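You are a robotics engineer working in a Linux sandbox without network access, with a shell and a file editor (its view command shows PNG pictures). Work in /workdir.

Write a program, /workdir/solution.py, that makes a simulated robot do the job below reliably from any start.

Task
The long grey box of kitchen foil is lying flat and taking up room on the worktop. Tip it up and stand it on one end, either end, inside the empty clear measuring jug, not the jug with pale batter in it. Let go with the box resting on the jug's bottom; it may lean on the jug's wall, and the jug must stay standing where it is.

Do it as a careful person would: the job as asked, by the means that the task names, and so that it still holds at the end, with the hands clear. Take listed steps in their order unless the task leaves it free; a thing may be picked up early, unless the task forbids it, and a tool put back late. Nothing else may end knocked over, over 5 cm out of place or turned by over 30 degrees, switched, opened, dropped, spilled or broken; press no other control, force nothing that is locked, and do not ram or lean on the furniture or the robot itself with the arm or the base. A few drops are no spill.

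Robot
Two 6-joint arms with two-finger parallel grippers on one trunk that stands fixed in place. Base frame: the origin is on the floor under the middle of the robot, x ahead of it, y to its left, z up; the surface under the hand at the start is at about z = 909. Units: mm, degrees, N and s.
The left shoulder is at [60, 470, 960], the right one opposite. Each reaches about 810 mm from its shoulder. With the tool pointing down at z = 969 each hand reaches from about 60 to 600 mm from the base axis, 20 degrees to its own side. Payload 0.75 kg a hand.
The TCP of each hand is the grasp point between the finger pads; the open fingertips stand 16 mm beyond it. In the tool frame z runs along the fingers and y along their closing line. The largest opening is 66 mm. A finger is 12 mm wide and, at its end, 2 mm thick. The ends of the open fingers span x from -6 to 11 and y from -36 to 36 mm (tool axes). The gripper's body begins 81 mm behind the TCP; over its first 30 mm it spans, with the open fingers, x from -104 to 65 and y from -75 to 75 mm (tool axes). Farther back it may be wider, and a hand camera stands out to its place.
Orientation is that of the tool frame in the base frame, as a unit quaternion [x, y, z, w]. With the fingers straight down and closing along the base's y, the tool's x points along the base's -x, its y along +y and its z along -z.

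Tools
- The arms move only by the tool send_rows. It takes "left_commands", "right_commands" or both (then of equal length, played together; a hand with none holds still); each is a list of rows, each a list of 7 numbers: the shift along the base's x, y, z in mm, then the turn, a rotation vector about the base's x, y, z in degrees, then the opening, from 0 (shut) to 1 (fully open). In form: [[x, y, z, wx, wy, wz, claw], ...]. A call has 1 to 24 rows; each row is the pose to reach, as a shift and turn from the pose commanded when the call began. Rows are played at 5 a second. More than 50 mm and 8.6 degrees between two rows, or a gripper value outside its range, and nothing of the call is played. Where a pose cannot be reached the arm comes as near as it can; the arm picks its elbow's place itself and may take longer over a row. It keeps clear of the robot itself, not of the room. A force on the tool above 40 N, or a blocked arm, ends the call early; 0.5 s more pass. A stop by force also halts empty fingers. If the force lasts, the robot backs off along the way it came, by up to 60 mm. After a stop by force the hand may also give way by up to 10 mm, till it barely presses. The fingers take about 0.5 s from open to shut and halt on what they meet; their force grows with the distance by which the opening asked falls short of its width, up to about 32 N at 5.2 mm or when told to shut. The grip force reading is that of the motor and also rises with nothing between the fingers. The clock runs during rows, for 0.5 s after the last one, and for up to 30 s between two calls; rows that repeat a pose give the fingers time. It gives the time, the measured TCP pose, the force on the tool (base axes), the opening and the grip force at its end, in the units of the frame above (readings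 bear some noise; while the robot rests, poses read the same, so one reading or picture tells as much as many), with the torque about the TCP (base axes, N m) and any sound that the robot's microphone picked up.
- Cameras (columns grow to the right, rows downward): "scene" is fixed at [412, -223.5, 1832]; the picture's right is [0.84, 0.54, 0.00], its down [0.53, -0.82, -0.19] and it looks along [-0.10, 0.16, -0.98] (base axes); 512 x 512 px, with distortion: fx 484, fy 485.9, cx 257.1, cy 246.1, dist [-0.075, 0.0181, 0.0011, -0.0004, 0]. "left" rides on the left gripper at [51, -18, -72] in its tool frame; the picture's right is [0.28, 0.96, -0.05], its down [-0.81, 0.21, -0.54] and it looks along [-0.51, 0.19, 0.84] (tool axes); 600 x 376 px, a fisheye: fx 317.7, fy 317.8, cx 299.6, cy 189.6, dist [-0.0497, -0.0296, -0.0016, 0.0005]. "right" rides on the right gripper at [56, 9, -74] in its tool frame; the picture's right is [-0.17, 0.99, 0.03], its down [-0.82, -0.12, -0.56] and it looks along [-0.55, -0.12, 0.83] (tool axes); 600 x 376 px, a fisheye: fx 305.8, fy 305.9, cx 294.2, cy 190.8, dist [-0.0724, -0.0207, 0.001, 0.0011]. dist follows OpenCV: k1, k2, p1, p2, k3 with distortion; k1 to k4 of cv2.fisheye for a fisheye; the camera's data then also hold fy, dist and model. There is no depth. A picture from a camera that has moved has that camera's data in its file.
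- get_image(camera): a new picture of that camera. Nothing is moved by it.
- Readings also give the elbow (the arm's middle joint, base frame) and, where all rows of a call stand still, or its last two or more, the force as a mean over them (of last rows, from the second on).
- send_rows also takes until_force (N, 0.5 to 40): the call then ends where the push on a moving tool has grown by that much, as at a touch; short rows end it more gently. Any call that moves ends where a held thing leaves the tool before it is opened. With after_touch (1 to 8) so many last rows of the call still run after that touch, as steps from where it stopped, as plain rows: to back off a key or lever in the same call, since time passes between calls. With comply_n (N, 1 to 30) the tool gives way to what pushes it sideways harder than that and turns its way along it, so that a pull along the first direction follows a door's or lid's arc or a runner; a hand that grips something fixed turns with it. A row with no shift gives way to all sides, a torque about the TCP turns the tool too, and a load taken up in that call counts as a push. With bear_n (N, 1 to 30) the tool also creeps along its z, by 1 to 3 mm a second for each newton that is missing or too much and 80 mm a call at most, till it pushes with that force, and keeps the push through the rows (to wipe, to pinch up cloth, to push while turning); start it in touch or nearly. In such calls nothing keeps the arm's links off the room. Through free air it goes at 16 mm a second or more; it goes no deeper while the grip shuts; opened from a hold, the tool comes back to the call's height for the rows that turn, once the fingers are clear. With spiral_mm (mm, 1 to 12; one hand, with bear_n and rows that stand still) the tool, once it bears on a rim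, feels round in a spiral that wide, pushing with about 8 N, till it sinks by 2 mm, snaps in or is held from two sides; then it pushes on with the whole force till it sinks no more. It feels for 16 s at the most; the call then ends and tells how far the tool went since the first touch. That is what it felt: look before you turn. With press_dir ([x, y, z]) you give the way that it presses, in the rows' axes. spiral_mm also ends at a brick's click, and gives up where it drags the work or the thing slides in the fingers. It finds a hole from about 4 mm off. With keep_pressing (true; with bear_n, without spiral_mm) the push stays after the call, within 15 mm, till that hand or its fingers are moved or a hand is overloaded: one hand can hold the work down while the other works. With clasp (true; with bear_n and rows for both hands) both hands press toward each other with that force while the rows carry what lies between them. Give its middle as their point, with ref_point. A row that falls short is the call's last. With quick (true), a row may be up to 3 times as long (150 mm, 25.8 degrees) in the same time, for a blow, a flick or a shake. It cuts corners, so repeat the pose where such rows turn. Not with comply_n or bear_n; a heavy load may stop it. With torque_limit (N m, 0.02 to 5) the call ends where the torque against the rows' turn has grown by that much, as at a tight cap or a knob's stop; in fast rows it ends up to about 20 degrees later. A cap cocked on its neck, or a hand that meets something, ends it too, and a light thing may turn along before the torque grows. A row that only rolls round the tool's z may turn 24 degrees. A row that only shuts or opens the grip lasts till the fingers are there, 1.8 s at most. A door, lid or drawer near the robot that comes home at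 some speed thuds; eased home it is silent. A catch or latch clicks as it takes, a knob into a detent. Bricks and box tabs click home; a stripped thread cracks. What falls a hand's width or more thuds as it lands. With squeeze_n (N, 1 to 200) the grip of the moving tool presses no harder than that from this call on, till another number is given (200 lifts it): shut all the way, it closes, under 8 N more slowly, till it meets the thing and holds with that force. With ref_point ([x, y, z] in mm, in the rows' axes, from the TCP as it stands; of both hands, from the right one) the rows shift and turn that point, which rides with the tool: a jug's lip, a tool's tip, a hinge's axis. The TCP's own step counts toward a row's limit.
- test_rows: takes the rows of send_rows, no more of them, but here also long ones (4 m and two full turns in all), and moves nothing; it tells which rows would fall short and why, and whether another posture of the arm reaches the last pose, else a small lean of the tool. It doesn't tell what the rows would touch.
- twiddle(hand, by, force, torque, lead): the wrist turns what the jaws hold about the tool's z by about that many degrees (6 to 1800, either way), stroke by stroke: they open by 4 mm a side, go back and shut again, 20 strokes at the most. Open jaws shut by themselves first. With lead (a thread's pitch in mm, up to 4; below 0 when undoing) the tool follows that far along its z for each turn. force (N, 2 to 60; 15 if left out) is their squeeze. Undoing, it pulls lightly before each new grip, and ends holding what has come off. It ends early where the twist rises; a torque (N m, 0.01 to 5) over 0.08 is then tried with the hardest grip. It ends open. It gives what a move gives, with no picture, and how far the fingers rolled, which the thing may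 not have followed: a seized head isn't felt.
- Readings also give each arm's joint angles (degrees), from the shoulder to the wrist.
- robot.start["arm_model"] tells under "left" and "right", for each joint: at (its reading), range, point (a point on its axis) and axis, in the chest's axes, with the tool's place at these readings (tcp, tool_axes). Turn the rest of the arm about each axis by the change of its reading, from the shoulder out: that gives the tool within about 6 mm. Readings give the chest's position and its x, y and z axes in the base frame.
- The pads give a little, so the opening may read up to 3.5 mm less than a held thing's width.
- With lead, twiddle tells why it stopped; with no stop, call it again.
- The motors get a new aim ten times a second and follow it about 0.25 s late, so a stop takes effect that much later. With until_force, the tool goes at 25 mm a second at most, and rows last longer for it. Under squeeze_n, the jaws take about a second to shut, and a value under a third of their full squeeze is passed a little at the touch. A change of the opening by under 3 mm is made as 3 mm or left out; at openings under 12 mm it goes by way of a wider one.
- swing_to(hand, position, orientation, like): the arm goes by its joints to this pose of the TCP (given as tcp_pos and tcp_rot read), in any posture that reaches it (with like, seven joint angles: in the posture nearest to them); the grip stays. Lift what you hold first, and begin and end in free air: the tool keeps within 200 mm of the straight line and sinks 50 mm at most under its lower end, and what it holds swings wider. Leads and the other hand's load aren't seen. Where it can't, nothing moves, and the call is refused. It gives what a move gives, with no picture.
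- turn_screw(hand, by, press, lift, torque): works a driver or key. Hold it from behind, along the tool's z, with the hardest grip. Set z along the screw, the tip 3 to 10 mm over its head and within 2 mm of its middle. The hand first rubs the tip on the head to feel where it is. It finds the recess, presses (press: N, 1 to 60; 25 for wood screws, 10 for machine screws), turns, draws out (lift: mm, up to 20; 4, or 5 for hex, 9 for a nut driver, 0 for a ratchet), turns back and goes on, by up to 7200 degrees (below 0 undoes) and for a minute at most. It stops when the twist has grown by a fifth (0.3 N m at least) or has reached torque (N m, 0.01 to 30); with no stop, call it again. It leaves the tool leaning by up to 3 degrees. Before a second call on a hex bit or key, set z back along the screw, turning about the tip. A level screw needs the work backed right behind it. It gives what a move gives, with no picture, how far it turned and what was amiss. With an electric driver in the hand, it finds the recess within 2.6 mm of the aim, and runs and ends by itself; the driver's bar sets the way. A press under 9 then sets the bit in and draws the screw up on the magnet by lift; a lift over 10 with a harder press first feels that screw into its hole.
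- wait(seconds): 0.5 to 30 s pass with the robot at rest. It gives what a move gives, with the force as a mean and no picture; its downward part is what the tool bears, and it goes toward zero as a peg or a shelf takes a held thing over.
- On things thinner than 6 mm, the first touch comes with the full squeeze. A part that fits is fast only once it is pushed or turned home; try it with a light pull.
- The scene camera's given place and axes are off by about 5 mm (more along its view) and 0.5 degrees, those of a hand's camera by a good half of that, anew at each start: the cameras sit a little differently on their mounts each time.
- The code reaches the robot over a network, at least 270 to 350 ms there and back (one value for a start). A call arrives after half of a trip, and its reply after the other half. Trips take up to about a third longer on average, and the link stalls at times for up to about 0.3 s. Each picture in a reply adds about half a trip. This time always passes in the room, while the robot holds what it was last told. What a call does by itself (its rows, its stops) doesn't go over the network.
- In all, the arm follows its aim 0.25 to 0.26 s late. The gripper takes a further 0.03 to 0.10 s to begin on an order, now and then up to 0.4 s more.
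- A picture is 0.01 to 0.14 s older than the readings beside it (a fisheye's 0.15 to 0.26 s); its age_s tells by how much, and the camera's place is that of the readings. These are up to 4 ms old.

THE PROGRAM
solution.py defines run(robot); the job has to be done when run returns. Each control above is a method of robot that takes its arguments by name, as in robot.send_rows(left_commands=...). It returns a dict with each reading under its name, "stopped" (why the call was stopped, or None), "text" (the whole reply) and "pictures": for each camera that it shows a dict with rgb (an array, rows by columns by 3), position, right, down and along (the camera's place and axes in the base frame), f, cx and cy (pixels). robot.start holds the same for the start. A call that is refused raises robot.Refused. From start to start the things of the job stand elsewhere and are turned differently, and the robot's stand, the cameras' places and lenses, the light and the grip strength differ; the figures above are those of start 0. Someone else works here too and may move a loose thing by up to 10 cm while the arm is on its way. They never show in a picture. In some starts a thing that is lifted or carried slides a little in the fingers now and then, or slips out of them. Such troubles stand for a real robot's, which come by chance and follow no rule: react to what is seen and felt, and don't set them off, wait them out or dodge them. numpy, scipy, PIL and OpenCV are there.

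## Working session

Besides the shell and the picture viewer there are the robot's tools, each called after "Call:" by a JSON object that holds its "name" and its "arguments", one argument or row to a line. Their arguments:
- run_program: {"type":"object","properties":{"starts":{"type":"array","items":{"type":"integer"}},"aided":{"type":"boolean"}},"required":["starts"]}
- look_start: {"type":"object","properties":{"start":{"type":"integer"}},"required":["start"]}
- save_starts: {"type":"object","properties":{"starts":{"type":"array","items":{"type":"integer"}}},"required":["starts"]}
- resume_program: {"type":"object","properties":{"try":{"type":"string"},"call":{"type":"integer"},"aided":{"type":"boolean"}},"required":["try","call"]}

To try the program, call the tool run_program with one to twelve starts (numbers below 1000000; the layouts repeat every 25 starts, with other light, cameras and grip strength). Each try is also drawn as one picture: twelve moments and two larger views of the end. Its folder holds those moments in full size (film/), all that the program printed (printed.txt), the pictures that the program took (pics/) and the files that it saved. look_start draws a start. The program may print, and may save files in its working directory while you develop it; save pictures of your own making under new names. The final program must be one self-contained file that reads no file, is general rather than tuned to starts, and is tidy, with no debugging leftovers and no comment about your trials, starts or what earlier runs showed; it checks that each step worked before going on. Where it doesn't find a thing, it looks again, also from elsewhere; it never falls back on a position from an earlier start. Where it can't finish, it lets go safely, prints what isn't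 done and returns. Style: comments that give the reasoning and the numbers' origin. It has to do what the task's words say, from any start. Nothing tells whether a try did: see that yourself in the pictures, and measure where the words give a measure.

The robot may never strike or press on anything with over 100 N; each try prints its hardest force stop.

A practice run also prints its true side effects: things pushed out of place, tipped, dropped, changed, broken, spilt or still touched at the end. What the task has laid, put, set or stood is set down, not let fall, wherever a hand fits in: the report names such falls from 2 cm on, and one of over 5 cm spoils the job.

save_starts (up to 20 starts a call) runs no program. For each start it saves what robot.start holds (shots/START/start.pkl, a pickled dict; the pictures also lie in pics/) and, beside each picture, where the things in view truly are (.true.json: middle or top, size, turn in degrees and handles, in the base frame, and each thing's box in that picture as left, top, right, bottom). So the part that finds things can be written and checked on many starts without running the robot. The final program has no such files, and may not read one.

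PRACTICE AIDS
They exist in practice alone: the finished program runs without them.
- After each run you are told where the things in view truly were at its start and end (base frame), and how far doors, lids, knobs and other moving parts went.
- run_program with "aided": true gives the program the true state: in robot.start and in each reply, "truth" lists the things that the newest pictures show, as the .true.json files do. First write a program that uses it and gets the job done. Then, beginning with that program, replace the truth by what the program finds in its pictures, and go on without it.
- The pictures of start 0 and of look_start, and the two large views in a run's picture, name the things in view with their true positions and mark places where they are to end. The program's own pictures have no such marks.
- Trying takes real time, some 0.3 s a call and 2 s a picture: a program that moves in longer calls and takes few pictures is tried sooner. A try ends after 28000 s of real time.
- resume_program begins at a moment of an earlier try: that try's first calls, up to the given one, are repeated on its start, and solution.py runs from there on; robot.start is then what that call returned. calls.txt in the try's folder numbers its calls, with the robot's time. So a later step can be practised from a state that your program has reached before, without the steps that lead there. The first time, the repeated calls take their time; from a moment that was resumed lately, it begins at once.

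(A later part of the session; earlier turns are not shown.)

```bash
cd /workdir && cat parts/p1_base.py parts/p2_scene.py
```

```text
"""Stand the kitchen foil box on one end inside the empty measuring jug.

One hand takes the box near an end, tips it up over its other end and lowers it
into the jug.  The scene camera maps the worktop, the working hand's camera
guides the grasp and watches the hold, and the idle hand's camera measures the
box's lower end against the jug's mouth: a tool that is read 2 to 6 degrees
wrong would otherwise use up the 25 mm of play there.

Units are mm, degrees and N.  Places are in the base frame unless said otherwise.
"""
from collections import namedtuple
from functools import cached_property
from itertools import product

import cv2
import numpy as np
from scipy import ndimage
from scipy.spatial.transform import Rotation

UP = np.array([0.0, 0.0, 1.0])

# Nominal sizes of the things.  The fits let them vary by some percent.
BOX_LENGTH, BOX_WIDTH = 240.0, 45.0
Cone = namedtuple("Cone", "foot rim height")     # two radii and the height
JUG = Cone(49.0, 60.0, 145.0)
TUMBLER = Cone(26.0, 34.0, 98.0)
BATTER = Cone(47.0, 49.5, 40.0)
JUG_FLOOR = 4.0                                  # thickness of the jug's bottom
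SPOUT, HANDLE = 72.0, 100.0                      # how far they stand out from its axis
WORKTOP_GUESS = 910.0                            # nominal, good to 10 mm; the hand's camera measures it

# The part of the room that the arms reach over: (x from, x to, y from, y to).
AREA = (150.0, 900.0, -750.0, 600.0)


class Trouble(Exception):
    """A step did not work; the text says which."""


def better(best, merit, item):
    """The (merit, item) pair with the higher merit."""
    return (merit, item) if merit > best[0] else best


# ---------------------------------------------------------------- geometry

def unit(v):
    return v / np.linalg.norm(v, axis=-1, keepdims=True)


def turn(rotvec):
    """Rotation matrix (or a stack of them) of a rotation vector in degrees."""
    return Rotation.from_rotvec(rotvec, degrees=True).as_matrix()


def turn_of(matrix):
    return Rotation.from_matrix(matrix).as_rotvec(degrees=True)


def euler(axes, *angles):
    return Rotation.from_euler(axes, np.stack(angles, axis=-1), degrees=True).as_matrix()


def heading(degrees):
    a = np.radians(degrees)
    return np.stack([np.cos(a), np.sin(a), np.zeros_like(a)], axis=-1)


def bearing(v):
    return np.degrees(np.arctan2(v[..., 1], v[..., 0]))


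def pose(place=(0, 0, 0), axes=np.eye(3)):
    """4 x 4 matrix of a frame; stacks of places or axes give a stack."""
    place = np.asarray(place, float)
    T = np.zeros(np.broadcast_shapes(place.shape[:-1], axes.shape[:-2]) + (4, 4))
    T[..., :3, :3], T[..., :3, 3], T[..., 3, 3] = axes, place, 1
    return T


def about(point, rotvec):
    """The motion that turns by a rotation vector about a point."""
    return pose(point, turn(rotvec)) @ pose(-np.asarray(point, float))


def carry(T, points):
    """Points (n, 3) of a frame, or of each of a stack of frames, in its parent."""
    return points @ np.swapaxes(T[..., :3, :3], -1, -2) + T[..., None, :3, 3]


def apart(A, B):
    """Distance and angle between two poses."""
    return (np.linalg.norm(A[:3, 3] - B[:3, 3]),
            np.linalg.norm(turn_of(A[:3, :3] @ B[:3, :3].T)))


def straight(A, B, mm, degrees):
    """Poses from A (left out) to B, no more than the given steps apart."""
    far, angle = apart(A, B)
    count = max(1, int(np.ceil(max(far / mm, angle / degrees))))
    share = np.arange(1, count + 1)[:, None] / count
    return pose(A[:3, 3] + share * (B[:3, 3] - A[:3, 3]),
                turn(share * turn_of(B[:3, :3] @ A[:3, :3].T)) @ A[:3, :3])


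def lattice(*ticks):
    return np.array(list(product(*ticks)), float)


# The box's frame lies in its middle, with x along it.
BOX_HALF = np.array([BOX_LENGTH, BOX_WIDTH, BOX_WIDTH]) / 2
BOX_SKIN = lattice(np.linspace(-1, 1, 9), (-1, 1), (-1, 1)) * BOX_HALF       # points on its long edges


def lower_end(box):
    return box[:3, 3] - box[:3, 0] * BOX_LENGTH / 2


# ---------------------------------------------------------------- cameras

class View:
    """One picture with the model of its camera."""

    def __init__(self, shot):
        self.rgb = np.asarray(shot["rgb"], np.float32)
        axes = np.column_stack([shot["right"], shot["down"], shot["along"]])
        self.pose = pose(shot["position"], Rotation.from_matrix(axes).as_matrix())
        self.focal = np.array([shot["f"], shot.get("fy", shot["f"])])
        self.centre = np.array([shot["cx"], shot["cy"]])
        self.dist = np.asarray(shot.get("dist", np.zeros(5)), float)
        self.fisheye = shot.get("model") == "fisheye"
        # In logarithms, exposure and colour cast are mere offsets.  The 12 grey
        # levels that are added keep the grain of dark parts from blowing up.
        self.log = np.log(self.rgb + 12)
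        self.light = self.log.mean(axis=2)
        self.blue = self.log[..., 2] - self.log[..., 0]
        self.green = self.log[..., 1] - (self.log[..., 0] + self.log[..., 2]) / 2

    @property
    def eye(self):
        return self.pose[:3, 3]

    def project(self, points):
        """Pixels of points; those outside the lens's field land far off the picture."""
        local = (points - self.eye) @ self.pose[:3, :3]
        x, y, z = local[..., 0], local[..., 1], local[..., 2]
        if self.fisheye:
            k1, k2, k3, k4 = self.dist[:4]
            radius = np.hypot(x, y) + 1e-9
            angle = np.arctan2(radius, z)
            s = angle * angle
            gain = angle * (1 + s * (k1 + s * (k2 + s * (k3 + s * k4)))) / radius
            u, v, seen = x * gain, y * gain, angle < 1.0     # the image circle ends there
        else:
            k1, k2, p1, p2, k3 = self.dist
            x, y = x / np.maximum(z, 1), y / np.maximum(z, 1)
            s = x * x + y * y
            gain = 1 + s * (k1 + s * (k2 + s * k3))
            u = x * gain + 2 * p1 * x * y + p2 * (s + 2 * x * x)
            v = y * gain + 2 * p2 * x * y + p1 * (s + 2 * y * y)
            seen = s < 2                                     # the polynomial folds back beyond
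        return np.where(seen[..., None], np.stack([u, v], -1) * self.focal + self.centre, -1e4)

    def shows(self, pixels):
        rows, columns = self.rgb.shape[:2]
        return np.all((pixels >= 2) & (pixels <= (columns - 3, rows - 3)), axis=-1)


def sample(image, pixels):
    """An image's values at a two-dimensional array of pixels."""
    return cv2.remap(image, pixels.astype(np.float32), None, cv2.INTER_LINEAR,
                     borderMode=cv2.BORDER_REPLICATE)


def summed(image, kernel):
    """For each place of an image, the sum of its values under a kernel that is centred there."""
    return cv2.filter2D(image.astype(np.float32), -1, kernel.astype(np.float32),
                        borderType=cv2.BORDER_CONSTANT)


def level_grid(z, step, area=AREA):
    """Points of a level plane, indexed by x, then y."""
    x, y = np.meshgrid(np.arange(area[0], area[1], step), np.arange(area[2], area[3], step),
                       indexing="ij")
    return np.stack([x, y, np.full_like(x, z)], axis=-1)


def slopes(light, blue, blur):
    """Slopes of brightness and of hue along an image's two indices, as (.., 2) each."""
    def along(order):
        # Hue is grainier than brightness, so it is smoothed more.
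        return np.dstack([ndimage.gaussian_filter(light, blur, order=order),
                          ndimage.gaussian_filter(blue, blur + 0.5, order=order)])
    return along((1, 0)), along((0, 1))


def edge_field(first, second, floor):
    """Direction of the edges as cosine and sine of twice their normal's angle.

    Edges well above the floor all count as one, so a faint clear jug weighs as
    much as the bold things near it.
    """
    a, b, c = (first * first).sum(2), (second * second).sum(2), (first * second).sum(2)
    return (np.dstack([a - b, 2 * c]) / (a + b + floor ** 2)[..., None]).astype(np.float32)


def grain(first, second, where):
    """Twice the usual slope, which is that of grain; never less than a grey level gives."""
    return max(2 * np.sqrt(np.median((first ** 2 + second ** 2).sum(2)[where])), 0.005)


def silhouette(view, points):
    """Mask of the picture's part that a convex body with these points covers."""
    pixels = view.project(points)
    pixels = np.round(pixels[pixels[:, 0] > -1e3]).astype(np.int32)
    mask = np.zeros(view.light.shape, np.uint8)
    if len(pixels):
        cv2.fillConvexPoly(mask, cv2.convexHull(pixels), 1)
    return mask > 0


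# ---------------------------------------------------------------- reading the worktop

Vessel = namedtuple("Vessel", "foot cone match emptiness")
BOX_CONTRAST = 0.6                               # the box gives 0.75 to 0.95, other grey things about 0.5


class Survey:
    """What a picture from above shows of the worktop at height z."""

    def __init__(self, view, z, area=AREA, front=None):
        self.view, self.z, self.area = view, z, area
        light, blue, green = (cv2.GaussianBlur(c, (0, 0), 1.2)
                              for c in (view.light, view.blue, view.green))
        glare = cv2.GaussianBlur(view.rgb[..., :2].max(axis=2), (0, 0), 1.2) > 246

        # Wood is the yellowest large thing in view: its colour is taken from
        # the yellower half of what is neither dark nor burnt out.
        pixels = view.project(level_grid(z, 8, area))
        colours = sample(np.dstack([light, blue, green, glare]), pixels)[view.shows(pixels)]
        if len(colours) < 100:
            raise Trouble("the picture does not show that part of the worktop")
        colours = colours[colours[:, 0] > np.percentile(colours[:, 0], 85) - 0.6]
        if (colours[:, 3] == 0).sum() > 100:
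            colours = colours[colours[:, 3] == 0]
        wood = np.median(colours[colours[:, 1] <= np.median(colours[:, 1])], axis=0)
        self.light, self.blue, self.green = light - wood[0], blue - wood[1], green - wood[2]

        # Neutral grey is 0.35 bluer than this wood, clear plastic on it up to 0.2;
        # shadows darken it by up to 0.6, the robot is darker still.
        self.dark = self.light < -0.8
        tinted = (self.blue < -0.35) | (np.abs(self.green) > 0.1)
        self.wood = (glare | (self.blue < 0.24)) & ~tinted & ~self.dark
        self.bare = self.wood & (glare | (self.blue < 0.17))
        self.grey = (np.clip((self.blue - 0.12) / 0.18, 0, 1)
                     * (~glare & ~self.dark & (np.abs(self.green) < 0.15))).astype(np.float32)
        self.front = front or self.front_edge()

    def flat(self, image, height, step):
        """An image as it maps onto a level plane; also the plane's points and which are seen."""
        points = level_grid(self.z + height, step, self.area)
        pixels = self.view.project(points)
        return sample(image.astype(np.float32), pixels), points, self.view.shows(pixels)

    def front_edge(self):
        """The worktop's edge toward the robot, as (inward normal, distance from the origin).

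        It is the line with the most wood just beyond it and the least just before it.
        """
        wood, points, seen = self.flat(self.bare * np.clip(1 + 2 * self.light, 0, 1), 0, 5.0)
        best = (-1, None)
        for normal in heading(np.arange(-20, 20.1, 1.0)):
            band = np.clip(points[seen] @ normal / 5, 0, 199).astype(int)
            share = np.bincount(band, wood[seen], 200) / (np.bincount(band, minlength=200) + 5)
            for k in range(40, 100):
                rise = share[k:k + 6].mean() - share[k - 6:k].mean()
                best = better(best, rise, (normal, 5.0 * k))
        return best[1]

    def inset(self, points):
        """How far points lie inside the worktop's front edge."""
        return points @ self.front[0] - self.front[1]

    def lying_box(self, share=1.0):
        """Pose and contrast (0 to 1) of the best grey bar of the box's size with this share in view."""
        def mean(part):
            return summed(grey * seen, part) / np.maximum(summed(seen, part), share * part.sum())
        step = 4.0
        grey, points, seen = self.flat(self.grey, BOX_WIDTH, step)
        # The floor before the worktop and the appliances at its back, out of reach, are grey too.
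        on_top = (self.inset(points) > 20) & (self.inset(points) < 400)
        x, y = np.meshgrid(*[np.arange(-38, 39) * step] * 2, indexing="ij")
        best = (-1, None, None)
        for yaw in np.arange(0, 180, 4.0):
            c, s, _ = heading(yaw)
            outside = np.maximum(np.abs(x * c + y * s) - BOX_LENGTH / 2,
                                 np.abs(y * c - x * s) - BOX_WIDTH / 2)
            face, border = np.clip(0.5 - outside / step, 0, 1), (outside > 2) & (outside < 28)
            match = (mean(face) - mean(border)) * on_top
            if match.max() > best[0]:
                best = (match.max(), points[np.unravel_index(match.argmax(), match.shape)], yaw)
        contrast, top, yaw = best
        return pose(top - UP * BOX_WIDTH / 2, turn(UP * yaw)), contrast

    def standing_box(self):
        """Pose and match (0 to 1) of the best grey square that may be the top of the standing box."""
        def place(x):
            return pose(x * (1, 1, 0) + (self.z + BOX_LENGTH / 2) * UP, turn(x * UP) @ turn((0, -90, 0)))
        step = BOX_WIDTH / 15
        grey, points, seen = self.flat(self.grey, BOX_LENGTH, step)
        spots = ndimage.uniform_filter(grey, 15) - ndimage.uniform_filter(grey, 35) > 0.2
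        # Floor tiles are grey squares too, but they have wood on one side at most.
        spots &= ndimage.uniform_filter(self.flat(self.wood, BOX_LENGTH, step)[0], 35) > 0.4
        tops = points[spots & ndimage.minimum_filter(seen, 15) & (self.inset(points) > 0)]
        if not len(tops):
            return None, 0.0
        guesses = np.array([(x, y, yaw) for x, y, _ in tops for yaw in range(0, 90, 10)])
        outline = box_outline(place(guesses[0]), self.view.eye, only=np.array([1, 0, 0]))
        x, match = Edges(self.view).find(outline, place, np.array([2000, 2000, 500]), guesses, blur=1.5)
        return place(x), match

    def box(self):
        """Pose of the box, or None.  It may have come to stand by slipping out of the fingers."""
        (lying, contrast), (standing, match) = self.lying_box(), self.standing_box()
        if match > max(contrast, 0.74):          # its top gives 0.8 or more, other grey corners up to 0.7
            return standing
        return lying if contrast > BOX_CONTRAST else None

    def ring_match(self, radius, height, step):
        """For each place: how well the edges follow a level circle about it (at most 1)."""
        image, _, seen = self.flat(np.dstack([self.view.light, self.view.blue]), height, step)
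        first, second = slopes(image[..., 0], image[..., 1], 0.8)
        clear = self.flat(ndimage.binary_erosion(self.wood, iterations=3, border_value=1), height, step)[0]
        field = edge_field(first, second, grain(first, second, seen & (clear > 0.5)))
        field *= (seen * clear)[..., None]       # the outlines of opaque things don't count
        half = int(radius / step) + 4
        x, y = np.meshgrid(*[np.arange(-half, half + 1) * step] * 2, indexing="ij")
        ring = np.exp(-0.5 * ((np.hypot(x, y) - radius) / 1.5) ** 2)
        ring /= ring.sum()
        angle = 2 * np.arctan2(y, x)
        match = (summed(field[..., 0], ring * np.cos(angle))
                 + summed(field[..., 1], ring * np.sin(angle)))
        # A ring cut by the picture's edge is judged by its visible part, with some doubt.
        return match / np.sqrt(np.maximum(summed(seen, ring), 0.4))

    @cached_property
    def vessels(self):
        """The clear vessels: rim and foot circles on one axis, with wood showing through."""
        step = 2.0
        wood, points, seen = self.flat(self.wood, 30, step)
        through = (ndimage.uniform_filter(wood * seen, 22)
                   / np.maximum(ndimage.uniform_filter(seen * 1.0, 22), 0.05))
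        possible = (through > 0.7) & (self.inset(points) > 0)
        rim, foot = self.ring_match(JUG.rim - 1, JUG.height, step), self.ring_match(JUG.foot - 0.5, 0, step)
        batter = self.ring_match(BATTER.rim, BATTER.height, step)
        rings = np.array([[rim, np.maximum(foot, batter)],
                          [self.ring_match(TUMBLER.rim, TUMBLER.height, step),
                           self.ring_match(TUMBLER.foot, 5, step)]])
        # One good circle alone may be a plate or a bowl, so the weaker one counts more.
        matches = (0.7 * rings.min(axis=1) + 0.3 * rings.max(axis=1)) * possible
        matches[1] -= 0.04                       # small circles match more often by chance
        found = []
        while matches.max() > 0.2:
            kind, i, j = np.unravel_index(matches.argmax(), matches.shape)
            cone, place = (JUG, TUMBLER)[kind], np.array([*points[i, j, :2], self.z])
            away = np.linalg.norm(points[..., :2] - place[:2], axis=-1)
            # From straight above, the foot's circle and the batter's are one: neither then wins.
            emptiness = (rim + foot)[away < 9].max() - (rim + batter)[away < 9].max()
            # Faint circles are mostly grain or shadow: they count only if a jug or tumbler is missing.
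            if matches[kind, i, j] > 0.3 or sum(v.cone is cone for v in found) < (2, 1)[kind]:
                found.append(Vessel(place, cone, matches[kind, i, j], emptiness))
            matches[0][away < cone.rim + JUG.foot], matches[1][away < cone.rim + TUMBLER.rim + 20] = 0, 0
        return found

    def empty_jug(self):
        """Foot of the empty jug, or None.  The batter jug has a third circle and a yellower inside."""
        best = (0, None)
        for foot, cone, match, emptiness in self.vessels:
            if cone is JUG and match > 0.3:
                clearness, tint = self.jug_look(foot)
                margin = min(match + clearness - 0.52,           # bowls give less, the jug about 1.2
                             emptiness + 8 * tint - 0.27)        # batter gives less, none about 0.7
                best = better(best, margin, foot)
        return best[1]

    def jug_look(self, foot):
        """How much a place looks like a clear jug (at most 1), and the hue of its inside against its wall.

        Such a jug dims the wood wherever the view passes its wall, and its inside is
        smooth, unlike that of a bowl of rice.  The hue is about +0.05, with batter -0.035.
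        """
        def covered(*circles):
            ring = heading(np.arange(0, 360, 10.0))
            return silhouette(self.view, np.concatenate([foot + ring * r + UP * z for r, z in circles]))
        floor, mouth = (JUG.foot, 0), (JUG.rim, JUG.height)
        wall = covered(floor, mouth) & ~(covered(floor) & covered(mouth))
        near = ndimage.binary_dilation(covered(floor, mouth), iterations=4) & self.wood
        inside = covered((BATTER.rim - 5, BATTER.height))
        around = covered((JUG.foot + 5, 0), (JUG.rim + 5, JUG.height)) & self.wood
        around &= ~covered(floor, (BATTER.rim + 4, BATTER.height))
        if min((wall & near).sum(), (near & ~wall).sum(), inside.sum(), around.sum()) < 50:
            return -1.0, 0.0
        rough = np.median(np.abs(self.view.light - cv2.GaussianBlur(self.view.light, (0, 0), 2))[inside])
        hue = self.blue / 2 - self.green
        return (-np.corrcoef(self.light[near], wall[near])[0, 1] - 6 * rough,
                np.median(hue[inside]) - hue[around].mean())

    def heights(self, step, jug, box, margin):
        """How high things may stand at each place of the grid, but for the box and a margin round it.

        One picture tells no heights, so they go by kind: vessels have their own,
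        small things (fruit, spoon, stock cubes) get 55 mm, larger ones 130 mm,
        and what lies outside the picture is taken to be as high as a jug.
        """
        things = ~self.wood & ~silhouette(self.view, carry(box, BOX_SKIN * (1 + margin / BOX_HALF)))
        things, points, seen = self.flat(things, 25, step)
        worktop = self.inset(points) > 20
        things = (things > 0.5) & seen & worktop
        labels, _ = ndimage.label(ndimage.binary_opening(things))
        across = step * np.sqrt(np.bincount(labels.ravel()))
        heights = np.where(across < 95, 55.0, 130.0)[labels] * (labels > 0)
        heights[~seen & worktop] = JUG.height
        # The box's shadow can look like a vessel, but no real one stands that close.
        vessels = [v for v in self.vessels
                   if (np.abs(carry(np.linalg.inv(box), v.foot[None])) > BOX_HALF + 22).any()]
        for foot, cone, *_ in [*vessels, (jug, JUG)]:
            inside = np.linalg.norm(points[..., :2] - foot[:2], axis=-1) < cone.rim + 2
            handle = self.handle(foot) if cone is JUG else None
            if handle is not None:
                x, y, _ = np.moveaxis(carry(np.linalg.inv(handle), points), -1, 0)
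                inside |= (x > -SPOUT) & (x < HANDLE) & (np.abs(y) < 11)
            heights[inside] = np.maximum(heights[inside], cone.height + 6)
        return heights

    def handle(self, foot):
        """A jug's frame with x toward its handle, or None.  The handle is a strap 20 mm wide."""
        straps = [np.array([(JUG.rim + 5, y, 130), (HANDLE - 3, y, 130), (HANDLE - 10, y, 40)])
                  for y in (-10, 10)]
        points = np.array([np.linspace(strap[k], strap[k + 1], 16) for strap in straps for k in (0, 1)])
        outline = np.stack([points[:, :-1], points[:, 1:]]).reshape(2, -1, 3)
        frames = pose(foot, turn(np.arange(0, 360, 2.0)[:, None] * UP))
        matches = Edges(self.view).match(outline, frames, blur=0.7)
        return frames[matches.argmax()] if matches.max() > 0.22 else None
```

```bash
cd /workdir && cat parts/p3_fit.py parts/p4_arm.py
```

```text
# ---------------------------------------------------------------- fitting outlines to pictures

# An outline is an array (2, n, 3): points on a thing's edges, and points 1 mm farther along them.

def line_outline(a, b, eye, spacing=0.7):
    """A straight edge, with its points evenly spaced (in degrees) as the eye sees them."""
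    dense = np.linspace(a, b, 500)
    swept = np.cumsum(np.linalg.norm(np.diff(unit(dense - eye), axis=0), axis=1))
    count = max(2, int(np.degrees(swept[-1]) / spacing))
    points = dense[np.searchsorted(swept, swept[-1] * (np.arange(count) + 0.5) / count)]
    return np.stack([points, points + unit(b - a)])


def box_outline(box, eye, only=None):
    """The box's edges that show from the eye, or just those of the face with the normal 'only'."""
    eye = carry(np.linalg.inv(box), eye[None])[0]
    lines = []
    for along in range(3):
        others = [k for k in range(3) if k != along]
        for signs in product((-1, 1), repeat=2):
            normals = np.eye(3)[others] * np.array(signs)[:, None]
            wanted = normals @ eye > BOX_HALF[others] if only is None else normals @ only > 0.5
            if wanted.any():
                middle, reach = normals.sum(axis=0) * BOX_HALF, np.eye(3)[along] * BOX_HALF
                # Only the short edges fix the box lengthwise, so they get twice the points.
                lines.append(line_outline(middle - reach, middle + reach, eye, 0.5 if along else 1))
    return np.concatenate(lines, axis=1)


def jug_outline(eye):
    """Rim, foot and flanks of a jug that stands at the origin, as they show from the eye."""
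    angles = np.arange(0, 360, 6.0)
    lines = []
    for radius, height in ((JUG.foot, 0), (JUG.rim, JUG.height)):
        points = heading(angles) * radius + UP * height
        lines.append(np.stack([points, points + heading(angles + 90)]))
    # A flank is where the line of sight touches the cone, continued up to the eye's height.
    radius = JUG.foot + (JUG.rim - JUG.foot) * eye[2] / JUG.height
    aside = np.degrees(np.arccos(min(1, radius / np.hypot(*eye[:2]))))
    for way in heading(bearing(eye) + np.array([-aside, aside])):
        lines.append(line_outline(way * JUG.foot, way * JUG.rim + UP * JUG.height, eye))
    return np.concatenate(lines, axis=1)


class Edges:
    """The edges of a picture, for finding and fitting the outline of a known thing."""

    def __init__(self, view):
        self.view = view
        self.down, self.right = slopes(view.light, view.blue, 1.0)
        self.lit = view.light > np.median(view.light)
        self.grain = grain(self.down, self.right, self.lit)
        self.weight = np.ones_like(view.light)
        self.field = edge_field(self.right, self.down, self.grain)

    def keep_new(self, before):
        """Keep only the edges of what has come into view since an earlier picture.

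        Its silhouette counts fully, the edges within it less: most of those are print.
        """
        change = cv2.GaussianBlur(self.view.log - before.log, (0, 0), 0.8)
        change = np.linalg.norm(change - np.median(change[self.lit], axis=0), axis=2)
        new = change > max(0.07, 4 * np.median(change[self.lit]))
        new = ndimage.binary_closing(ndimage.binary_opening(new, iterations=2), iterations=2)
        depth = ndimage.distance_transform_edt(new) - ndimage.distance_transform_edt(~new)
        weight = np.interp(depth, (-5, -2, 3.5, 5), (0.15, 1, 1, 0.4)).astype(np.float32)
        self.field, self.weight = self.field * weight[..., None], weight

    def trace(self, outline, poses):
        """Pixels of an outline and its normals there."""
        pixels, ahead = (self.view.project(carry(poses, points)) for points in outline)
        along = unit(ahead - pixels + 1e-9)
        return pixels, np.stack([along[..., 1], -along[..., 0]], axis=-1)

    def match(self, outline, poses, blur=0.0):
        """How well the outline lies on edges (at most 1) in each of a stack of poses."""
        field = cv2.GaussianBlur(self.field, (0, 0), blur) if blur else self.field
        matches = []
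        for part in np.array_split(poses, 1 + len(poses) // 1000):
            pixels, normal = self.trace(outline, part)
            x, y, found = normal[..., 0], normal[..., 1], sample(field, pixels)
            agree = found[..., 0] * (x * x - y * y) + found[..., 1] * 2 * x * y
            seen = self.view.shows(pixels)
            matches.append((agree * seen).sum(axis=1) / np.maximum(seen.sum(axis=1), 0.5 * x.shape[1]))
        return np.concatenate(matches)

    def offsets(self, pixels, normal, reach):
        """For each pixel, how far along its normal the best near edge lies, and how clear it is."""
        steps = np.arange(-reach, reach + 0.1, 0.25)
        line = pixels[:, None] + steps[:, None] * normal[:, None]
        side = normal[:, None, ::-1] * (1, -1)
        rise = sum(sample(self.right, line + k * side) * normal[:, None, :1]
                   + sample(self.down, line + k * side) * normal[:, None, 1:] for k in (-2, 0, 2))
        rise = np.linalg.norm(rise, axis=-1) / 3
        peak = np.zeros(rise.shape, bool)
        peak[:, 1:-1] = (rise[:, 1:-1] >= rise[:, :-2]) & (rise[:, 1:-1] > rise[:, 2:])
        clear = peak * rise / (rise + 1.5 * self.grain) * (rise > 0.6 * self.grain)
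        clear *= sample(self.weight, line)
        best = (clear * np.exp(-0.5 * (steps / reach) ** 2)).argmax(axis=1)
        return steps[best], clear[np.arange(len(best)), best] * self.view.shows(pixels)

    def fit(self, outline, place, spread, x, reaches):
        """Tune the numbers x, each about zero with the given spread, till place(x) lies on edges."""
        x, spread = np.array(x, float), np.array(spread, float)
        for reach in reaches:
            pixels, normal = self.trace(outline, place(x))
            offset, clear = self.offsets(pixels, normal, reach)
            nudged = np.array([place(x + nudge) for nudge in np.diag(spread) * 1e-3])
            moved = self.view.project(carry(nudged, outline[0])) - pixels
            slope = np.where(np.abs(moved).max(axis=(0, 2)) < 10, (moved * normal).sum(axis=-1), 0).T * 1e3
            step = np.zeros(len(x))
            for slack in (reach, reach / 2, reach / 4, reach / 4):
                # Points count less the farther they lie from what the others agree on.
                weight = 0.3 * clear / (1 + ((offset - slope @ step) / slack) ** 2) ** 2
                step = np.linalg.solve((slope.T * weight) @ slope + np.eye(len(x)),
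                                       (slope.T * weight) @ offset - x / spread)
            x += step * spread
        return x

    def find(self, outline, place, spread, guesses, blur, tries=6):
        """Fit from the best few of many guesses; returns the best numbers and their match."""
        def doubt(x):
            return 0.004 * ((x / spread) ** 2).sum(axis=-1)
        poses = place(guesses)
        merit = self.match(outline, poses, blur) - 0.5 * doubt(guesses)
        marks = self.view.project(carry(poses, outline[0, ::16]))
        fits, reaches = [], np.array([2.5, 2, 1.5, 1.2, 1.2]) * blur
        for _ in range(tries):
            k = merit.argmax()
            fits.append(self.fit(outline, place, spread, guesses[k], reaches))
            away = np.linalg.norm(marks - marks[k], axis=-1)[:, self.view.shows(marks[k])]
            merit[away.max(axis=1, initial=0) < 3 * blur] = -1
        fits = np.array(fits)
        matches = self.match(outline, place(fits))
        best = (matches - doubt(fits)).argmax()
        return fits[best], matches[best]


def nudge(x):
    """The small motion (or stack of them) given by a shift and a rotation vector."""
    return pose(x[..., :3], turn(x[..., 3:6]))


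def stretch(share):
    """Lengthens the box by a share, as a factor to its pose."""
    return np.eye(4) + np.asarray(share)[..., None, None] * np.diag([1.0, 0, 0, 0])


def fit_lying_box(view, tcp, near, front):
    """Pose of the box that lies near a given pose, from a hand camera; None if it is not there.

    The place carries the same error as that hand's readings, which is what a grasp needs.
    """
    x, y, z = near[:3, 3]
    area = (x - 260, x + 260, y - 260, y + 260)
    share = view.shows(view.project(carry(near, BOX_SKIN))).mean()
    rough, contrast = Survey(view, z - BOX_WIDTH / 2, area, front).lying_box(max(share, 0.25))
    middle, axes = rough[:3, 3], rough[:3, :3]
    # A change of height slides the box along the line of sight, so it stays put in the picture.
    ways = np.array([axes[:, 0], axes[:, 1], (view.eye - middle) / (view.eye - middle)[2]])

    def place(x):
        return pose(middle + x[..., :3] @ ways, axes @ turn(x[..., 3:6])) @ stretch(x[..., 6])
    # Shift, height, the camera's two tilts, turn on the worktop, length.
    spread = np.array([20, 20, 10, 3.5, 3.5, 5, 0.015])
    guesses = lattice(range(-16, 17, 2), range(-4, 5, 2), range(-16, 17, 8),
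                      [0], (-5, -2.5, 0, 2.5, 5), (-2, 0, 2), [0])
    edges, outline = Edges(view), box_outline(rough, view.eye, only=UP)
    # Only the part of the outline that may be in the picture is asked for.
    shifted = rough @ pose(lattice((-24, 0, 24), [0], [0]))
    outline = outline[:, view.shows(view.project(carry(shifted, outline[0]))).any(axis=0)]
    ends = outline[:, np.abs(outline[0, :, 0]) > BOX_LENGTH / 2 - 0.1]
    if contrast < BOX_CONTRAST or not ends.size:
        return None
    x, match = edges.find(outline, place, spread, guesses, blur=3)
    # A box in plain view matches by about 0.9.  A fit that is off lengthwise
    # still matches by its long edges, but not by its ends.
    if match < 0.6 or edges.match(ends, place(x)[None])[0] < 0.25:
        return None
    # The box lies level, so the tilt that the camera sees is the hand's own.
    return about(tcp, -axes[:, :2] @ x[3:5]) @ place(np.append(x[:6], 0))


def fit_held_box(view, tool, hold):
    """The box's pose in the tool's frame, from that hand's camera; None if it is not near 'hold'.

    Between the pads it can only slide along the tool's x and z and turn about its y.
    The few mm along y stand for the error of the camera's place.
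    """
    spread = np.array([15, 2.5, 10, 1.5, 8, 1.5])
    guesses = lattice(range(-39, 10, 2), range(-6, 7, 2), range(-8, 27, 2), [0], range(-21, 22, 3), [0])
    x, match = Edges(view).find(box_outline(tool @ hold, view.eye, only=UP),
                                lambda x: tool @ nudge(x) @ hold, spread, guesses, blur=4, tries=10)
    return nudge(x) @ hold if match > 0.7 else None              # with one long edge wrong it gives 0.65


JUG_MATCH = 0.39                                 # a jug gives 0.45 to 0.65, grain and clutter about 0.3


def fit_jug(view, foot):
    """The error of a hand camera's place that explains where it sees the jug, and the match.

    The error is given as the motion that takes things from their true to their seen places.
    """
    edges, outline = Edges(view), jug_outline(view.eye - foot)
    ahead = heading(bearing(foot - view.eye))
    frame = pose(view.eye, np.column_stack([ahead, np.cross(UP, ahead), UP]))

    def error(x):
        return frame @ nudge(x) @ np.linalg.inv(frame)
    spread = np.array([15, 3, 6, 3, 4, 4])
    guesses = lattice(range(-30, 31, 10), [0], [0], (-4, 0, 4), *[np.arange(-9, 9.1, 0.6)] * 2)
    x, match = edges.find(outline, lambda x: error(x) @ pose(foot), spread, guesses, blur=2, tries=10)
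    return error(x), match


def spot_lying_box(surveys):
    """Pose of the box from the hands' slanted pictures, good to about 30 mm; None if none."""
    best = (0, None)
    for survey in surveys:
        box, contrast = survey.lying_box()
        if contrast > BOX_CONTRAST:
            # The error of the camera's aim grows with the distance, so the nearer view wins.
            best = better(best, contrast - apart(box, survey.view.pose)[0] / 2000, box)
    return best[1]


def spot_empty_jug(surveys):
    """Foot of the empty jug from the hands' slanted pictures, good to about 30 mm; None if none.

    Each fit takes in 9 degrees either way, so one is begun every 90 mm between the fingers.
    """
    best = (0.7, None)                           # the jug's outline and dimmed wall add up to 0.8 or more
    for survey in surveys:
        view, feet = survey.view, level_grid(survey.z, 90).reshape(-1, 3)
        sights = feet + UP * JUG.height / 2 - view.eye
        ahead = (unit(sights) @ view.pose[:3, 2] > 0.9) & (np.linalg.norm(sights, axis=1) < 650)
        for guess in feet[ahead & (survey.inset(feet) > 0)]:
            error, match = fit_jug(view, guess)
            foot = carry(error, guess[None])[0]
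            clearness, tint = survey.jug_look(foot)
            # From the side, an empty jug's inside has its wall's hue: batter is yellower, rice bluer.
            if match > JUG_MATCH and -0.01 < tint < 0.05:
                best = better(best, match + clearness, np.append(foot[:2], survey.z))
    return best[1]


def fit_upright_box(edges, near, lean):
    """Pose of the box that stands or hangs near a given pose, seen from the side; None if none."""
    frame = pose(near[:3, 3], turn(UP * bearing(near[:3, 3] - edges.view.eye)))

    def place(x):
        return frame @ nudge(x) @ np.linalg.inv(frame) @ near
    spread = np.array([12, 12, 12, lean, lean, 4])
    guesses = lattice(range(-40, 41, 16), range(-54, 55, 3), range(-32, 25, 4),
                      np.arange(-2 * lean, 2 * lean + 1, 2), [0], [0])
    blur = max(2, 700 / apart(near, edges.view.pose)[0])         # nearly the guesses' spacing, in pixels
    x, match = edges.find(box_outline(near, edges.view.eye), place, spread, guesses, blur, tries=10)
    return place(x) if match > 0.35 else None                    # half hidden in the jug it gives about 0.5


# ---------------------------------------------------------------- the arms

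class Chain:
    """Kinematics of an arm: a turret, two links in a plane and a wrist whose three axes meet.

    The six angles count as those of the right arm do, also for the mirrored left one.
    """

    def __init__(self, start, side):
        model = start["arm_model"][side]
        shoulder, elbow, wrist = np.array(model["point"])[[1, 3, 5]]
        links = np.diff([shoulder, elbow, wrist, model["tcp"]], axis=0)
        self.shoulder = shoulder + start["chest position"]
        self.upper, self.fore, self.hand = np.linalg.norm(links, axis=1)
        # The upper arm is cranked: the elbow reads this much when the arm is straight.
        self.crank = model["at"][3] - np.degrees(np.arccos(unit(links[0]) @ unit(links[1])))
        self.signs = np.where([1, 0, 0, 1, 0, 1], model["axis"][0][2], 1)
        self.low, self.high = (np.delete(model["range"], 2, axis=0) + (3, -3)).T
        # Elbow and wrist stay bent: when they are straight, joints race and friction reads as force.
        self.low[[2, 4]] = 30, 12
        # Drawn back over its own shoulder, the hand is high and hides nothing of the worktop.
        # The job's things reach as far as the right shoulder, so that hand also turns outward.
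        self.rest = np.array([-25.0 if side == "right" else 0.0, -30, 100, 0, 85, 0])

    def links(self, joints):
        """Places of the elbow and the wrist, and the forearm's axes."""
        turret, lift, bend = np.moveaxis(joints[..., :3], -1, 0)
        elbow = self.shoulder + self.upper * euler("ZY", turret, lift + self.crank)[..., 2]
        axes = euler("ZY", turret, lift + bend)
        return elbow, elbow + self.fore * axes[..., 2], axes

    def forward(self, joints):
        _, wrist, axes = self.links(joints)
        axes = axes @ euler("ZYZ", *np.moveaxis(joints[..., 3:], -1, 0))
        return pose(wrist + self.hand * axes[..., 2], axes)

    def inverse(self, tools):
        """Joints for tool poses.  A pose out of reach gives a straight elbow, which is off limits."""
        wrist = tools[..., :3, 3] - self.hand * tools[..., :3, 2] - self.shoulder
        span = np.linalg.norm(wrist, axis=-1)
        cosine = (span ** 2 - self.upper ** 2 - self.fore ** 2) / (2 * self.upper * self.fore)
        bend = np.arccos(np.clip(cosine, -1, 1))
        lift = (np.arccos(wrist[..., 2] / span)
                - np.arctan2(self.fore * np.sin(bend), self.upper + self.fore * np.cos(bend)))
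        inner = np.stack([bearing(wrist), np.degrees(lift) - self.crank,
                          np.degrees(bend) + self.crank], axis=-1)
        rest = np.swapaxes(self.links(inner)[2], -1, -2) @ tools[..., :3, :3]
        outer = np.stack([bearing(rest[..., 2]), np.degrees(np.arccos(np.clip(rest[..., 2, 2], -1, 1))),
                          bearing(rest[..., 2, :] * (-1, 1, 1))], axis=-1)
        return np.concatenate([inner, outer], axis=-1)

    def slack(self, joints):
        """How near each joint comes to its limits along a path."""
        return np.minimum(joints - self.low, self.high - joints).min(axis=0)

    def reaches(self, tools, spare=0):
        return self.slack(self.inverse(tools)).min() >= spare


class Arm(Chain):
    """Moves one arm, making up for the give of its joints."""

    # Friction leaves each joint this far short of its command, whichever way it turns.
    # At the shoulder that makes 20 mm between going up and going down.
    PLAY = np.array([0.15, 1.05, 0.42, 0.17, 0.2, 0.2])
    # With these joints the camera is 420 mm over the worktop and takes in all of the reach ahead of it.
    OUTLOOK = np.array([0.0, -10, 55, 0, 117, 0])
    # The carton is light card: this carries its weight and is under half the full squeeze.
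    SQUEEZE = 15

    def __init__(self, robot, side):
        super().__init__(robot.start, side)
        self.robot, self.side, self.opening = robot, side, 1.0
        self.read(robot.start)
        self.mount = np.linalg.inv(self.tool) @ View(robot.start["pictures"][side]).pose
        # The joints' last command, and the side of its play (-1 to 1) that each one rests on.
        self.sent, self.way = self.joints, np.zeros(6)
        self.trail = [self.tool]                 # the way it has gone since its last grip

    @property
    def holds_box(self):
        # The pads give by up to 3.5 mm, and the box's size varies by some percent.
        return self.opening == 0 and -6 < self.width - BOX_WIDTH < 4

    def read(self, reply):
        self.joints = np.delete(reply[f"{self.side}_joint angles"], 2) * self.signs
        self.tool = self.forward(self.joints)
        self.width = reply[f"{self.side}_grip_width"]

    def check(self, reply):
        self.read(reply)
        why = reply["stopped"] or next((key for key in reply if "out of reach" in key), None)
        if why:
            # A call that ends early leaves the command where the arm stands.
            self.sent, self.way = self.joints, np.zeros(6)
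            raise Trouble(f"a move of the {self.side} arm ended early ({why})")

    def look(self):
        """A picture from the hand's camera, and the tool's pose that goes with it."""
        view = View(self.robot.get_image(camera=self.side)["pictures"][self.side])
        return view, view.pose @ np.linalg.inv(self.mount)

    def swing(self, joints):
        """A long move through free air."""
        tool, way = self.forward(joints), np.clip(joints - self.sent, -1, 1)
        self.check(self.robot.swing_to(hand=self.side, position=tool[:3, 3].tolist(),
                                       orientation=Rotation.from_matrix(tool[:3, :3]).as_quat().tolist(),
                                       like=np.insert(joints * self.signs, 2, 0).tolist()))
        self.sent, self.way = joints, way

    def park(self):
        if np.abs(self.joints - self.rest).max() > 4:
            self.swing(self.rest)

    def pan(self):
        """Pictures of the worktop from straight ahead of the shoulder to beyond the middle."""
        views = []
        for inward in (10, 35, 60):              # 35 degrees of each picture are clear of the fingers
            self.swing(self.OUTLOOK - (inward * np.sign(self.shoulder[1]), 0, 0, 0, 0, 0))
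            views.append(self.look()[0])
        self.park()
        return views

    def send(self, commands, **options):
        """Play commanded joints as rows, within the limits of 50 mm, 8.6 degrees and 24 to a call."""
        tools = [self.forward(self.sent)]
        for joints in [*commands, commands[-1]]:                 # the repeated row lets it come to rest
            tools.extend(straight(tools[-1], self.forward(joints), 45, 8))
        for first in range(1, len(tools), 24):
            base, part = tools[first - 1], np.array(tools[first:first + 24])
            rows = np.column_stack([part[:, :3, 3] - base[:3, 3], turn_of(part[:, :3, :3] @ base[:3, :3].T),
                                    np.full(len(part), self.opening)])
            self.check(self.robot.send_rows(**{f"{self.side}_commands": rows.tolist()}, **options))
        self.sent = commands[-1]

    def follow(self, tools):
        """Go through tool poses, one a row.

        The path counts from where the joints are read, so each move takes out the last one's sag.
        """
        if not self.reaches(tools, spare=-3):
            raise Trouble(f"the {self.side} arm does not reach")
        last, way, commands = self.joints, self.way, [self.sent]
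        for joints in self.inverse(tools):
            now = np.clip(way + (joints - last) / 0.1, -1, 1)    # joints are read to 0.1 degrees
            commands.append(commands[-1] + joints - last + self.PLAY * (now - way))
            last, way = joints, now
        self.trail.extend(tools)
        self.send(commands[1:])
        self.way = way

    def move(self, tool, within):
        """Go straight to a pose, and correct the move up to twice."""
        for _ in range(3):
            far, angle = apart(self.tool, tool)
            if far < within and angle < 2:
                break
            self.follow(straight(self.tool, tool, 25, 6))

    def feel(self, tools):
        """Go along a finely spaced path in 8 mm steps; tells if something stopped the tool.

        The force reading is mostly friction, but the soft arm simply stays put at a touch and
        presses with 0.5 N for each mm that it falls short.  Friction can swallow one step; two
        in a row are a touch, which by then bears about 10 N.
        """
        way, stalls = unit(tools[-1, :3, 3] - tools[0, :3, 3]), 0
        while stalls < 2:
            before = self.tool[:3, 3]
            ahead = tools[(tools[:, :3, 3] - before) @ way >= 8]
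            if not len(ahead):
                return False
            self.follow(ahead[:1])
            stalls = stalls + 1 if (self.tool[:3, 3] - before) @ way < 2.5 else 0
        self.send([self.joints])                 # commanded to where it stands, it stops pressing
        return True

    def retrace(self):
        """Go back to the last grip the way it came."""
        trail = np.array(self.trail)
        here = np.linalg.norm(trail[:, :3, 3] - self.tool[:3, 3], axis=1).argmin()
        self.follow(trail[here::-1])

    def sink(self):
        """Go straight down till what it holds rests on something."""
        self.feel(pose(np.arange(0, -400, -2.0)[:, None] * UP) @ self.tool)

    def grip(self, opening):
        self.opening, self.trail = opening, [self.tool]
        self.send([self.sent] * 2, squeeze_n=self.SQUEEZE)
```

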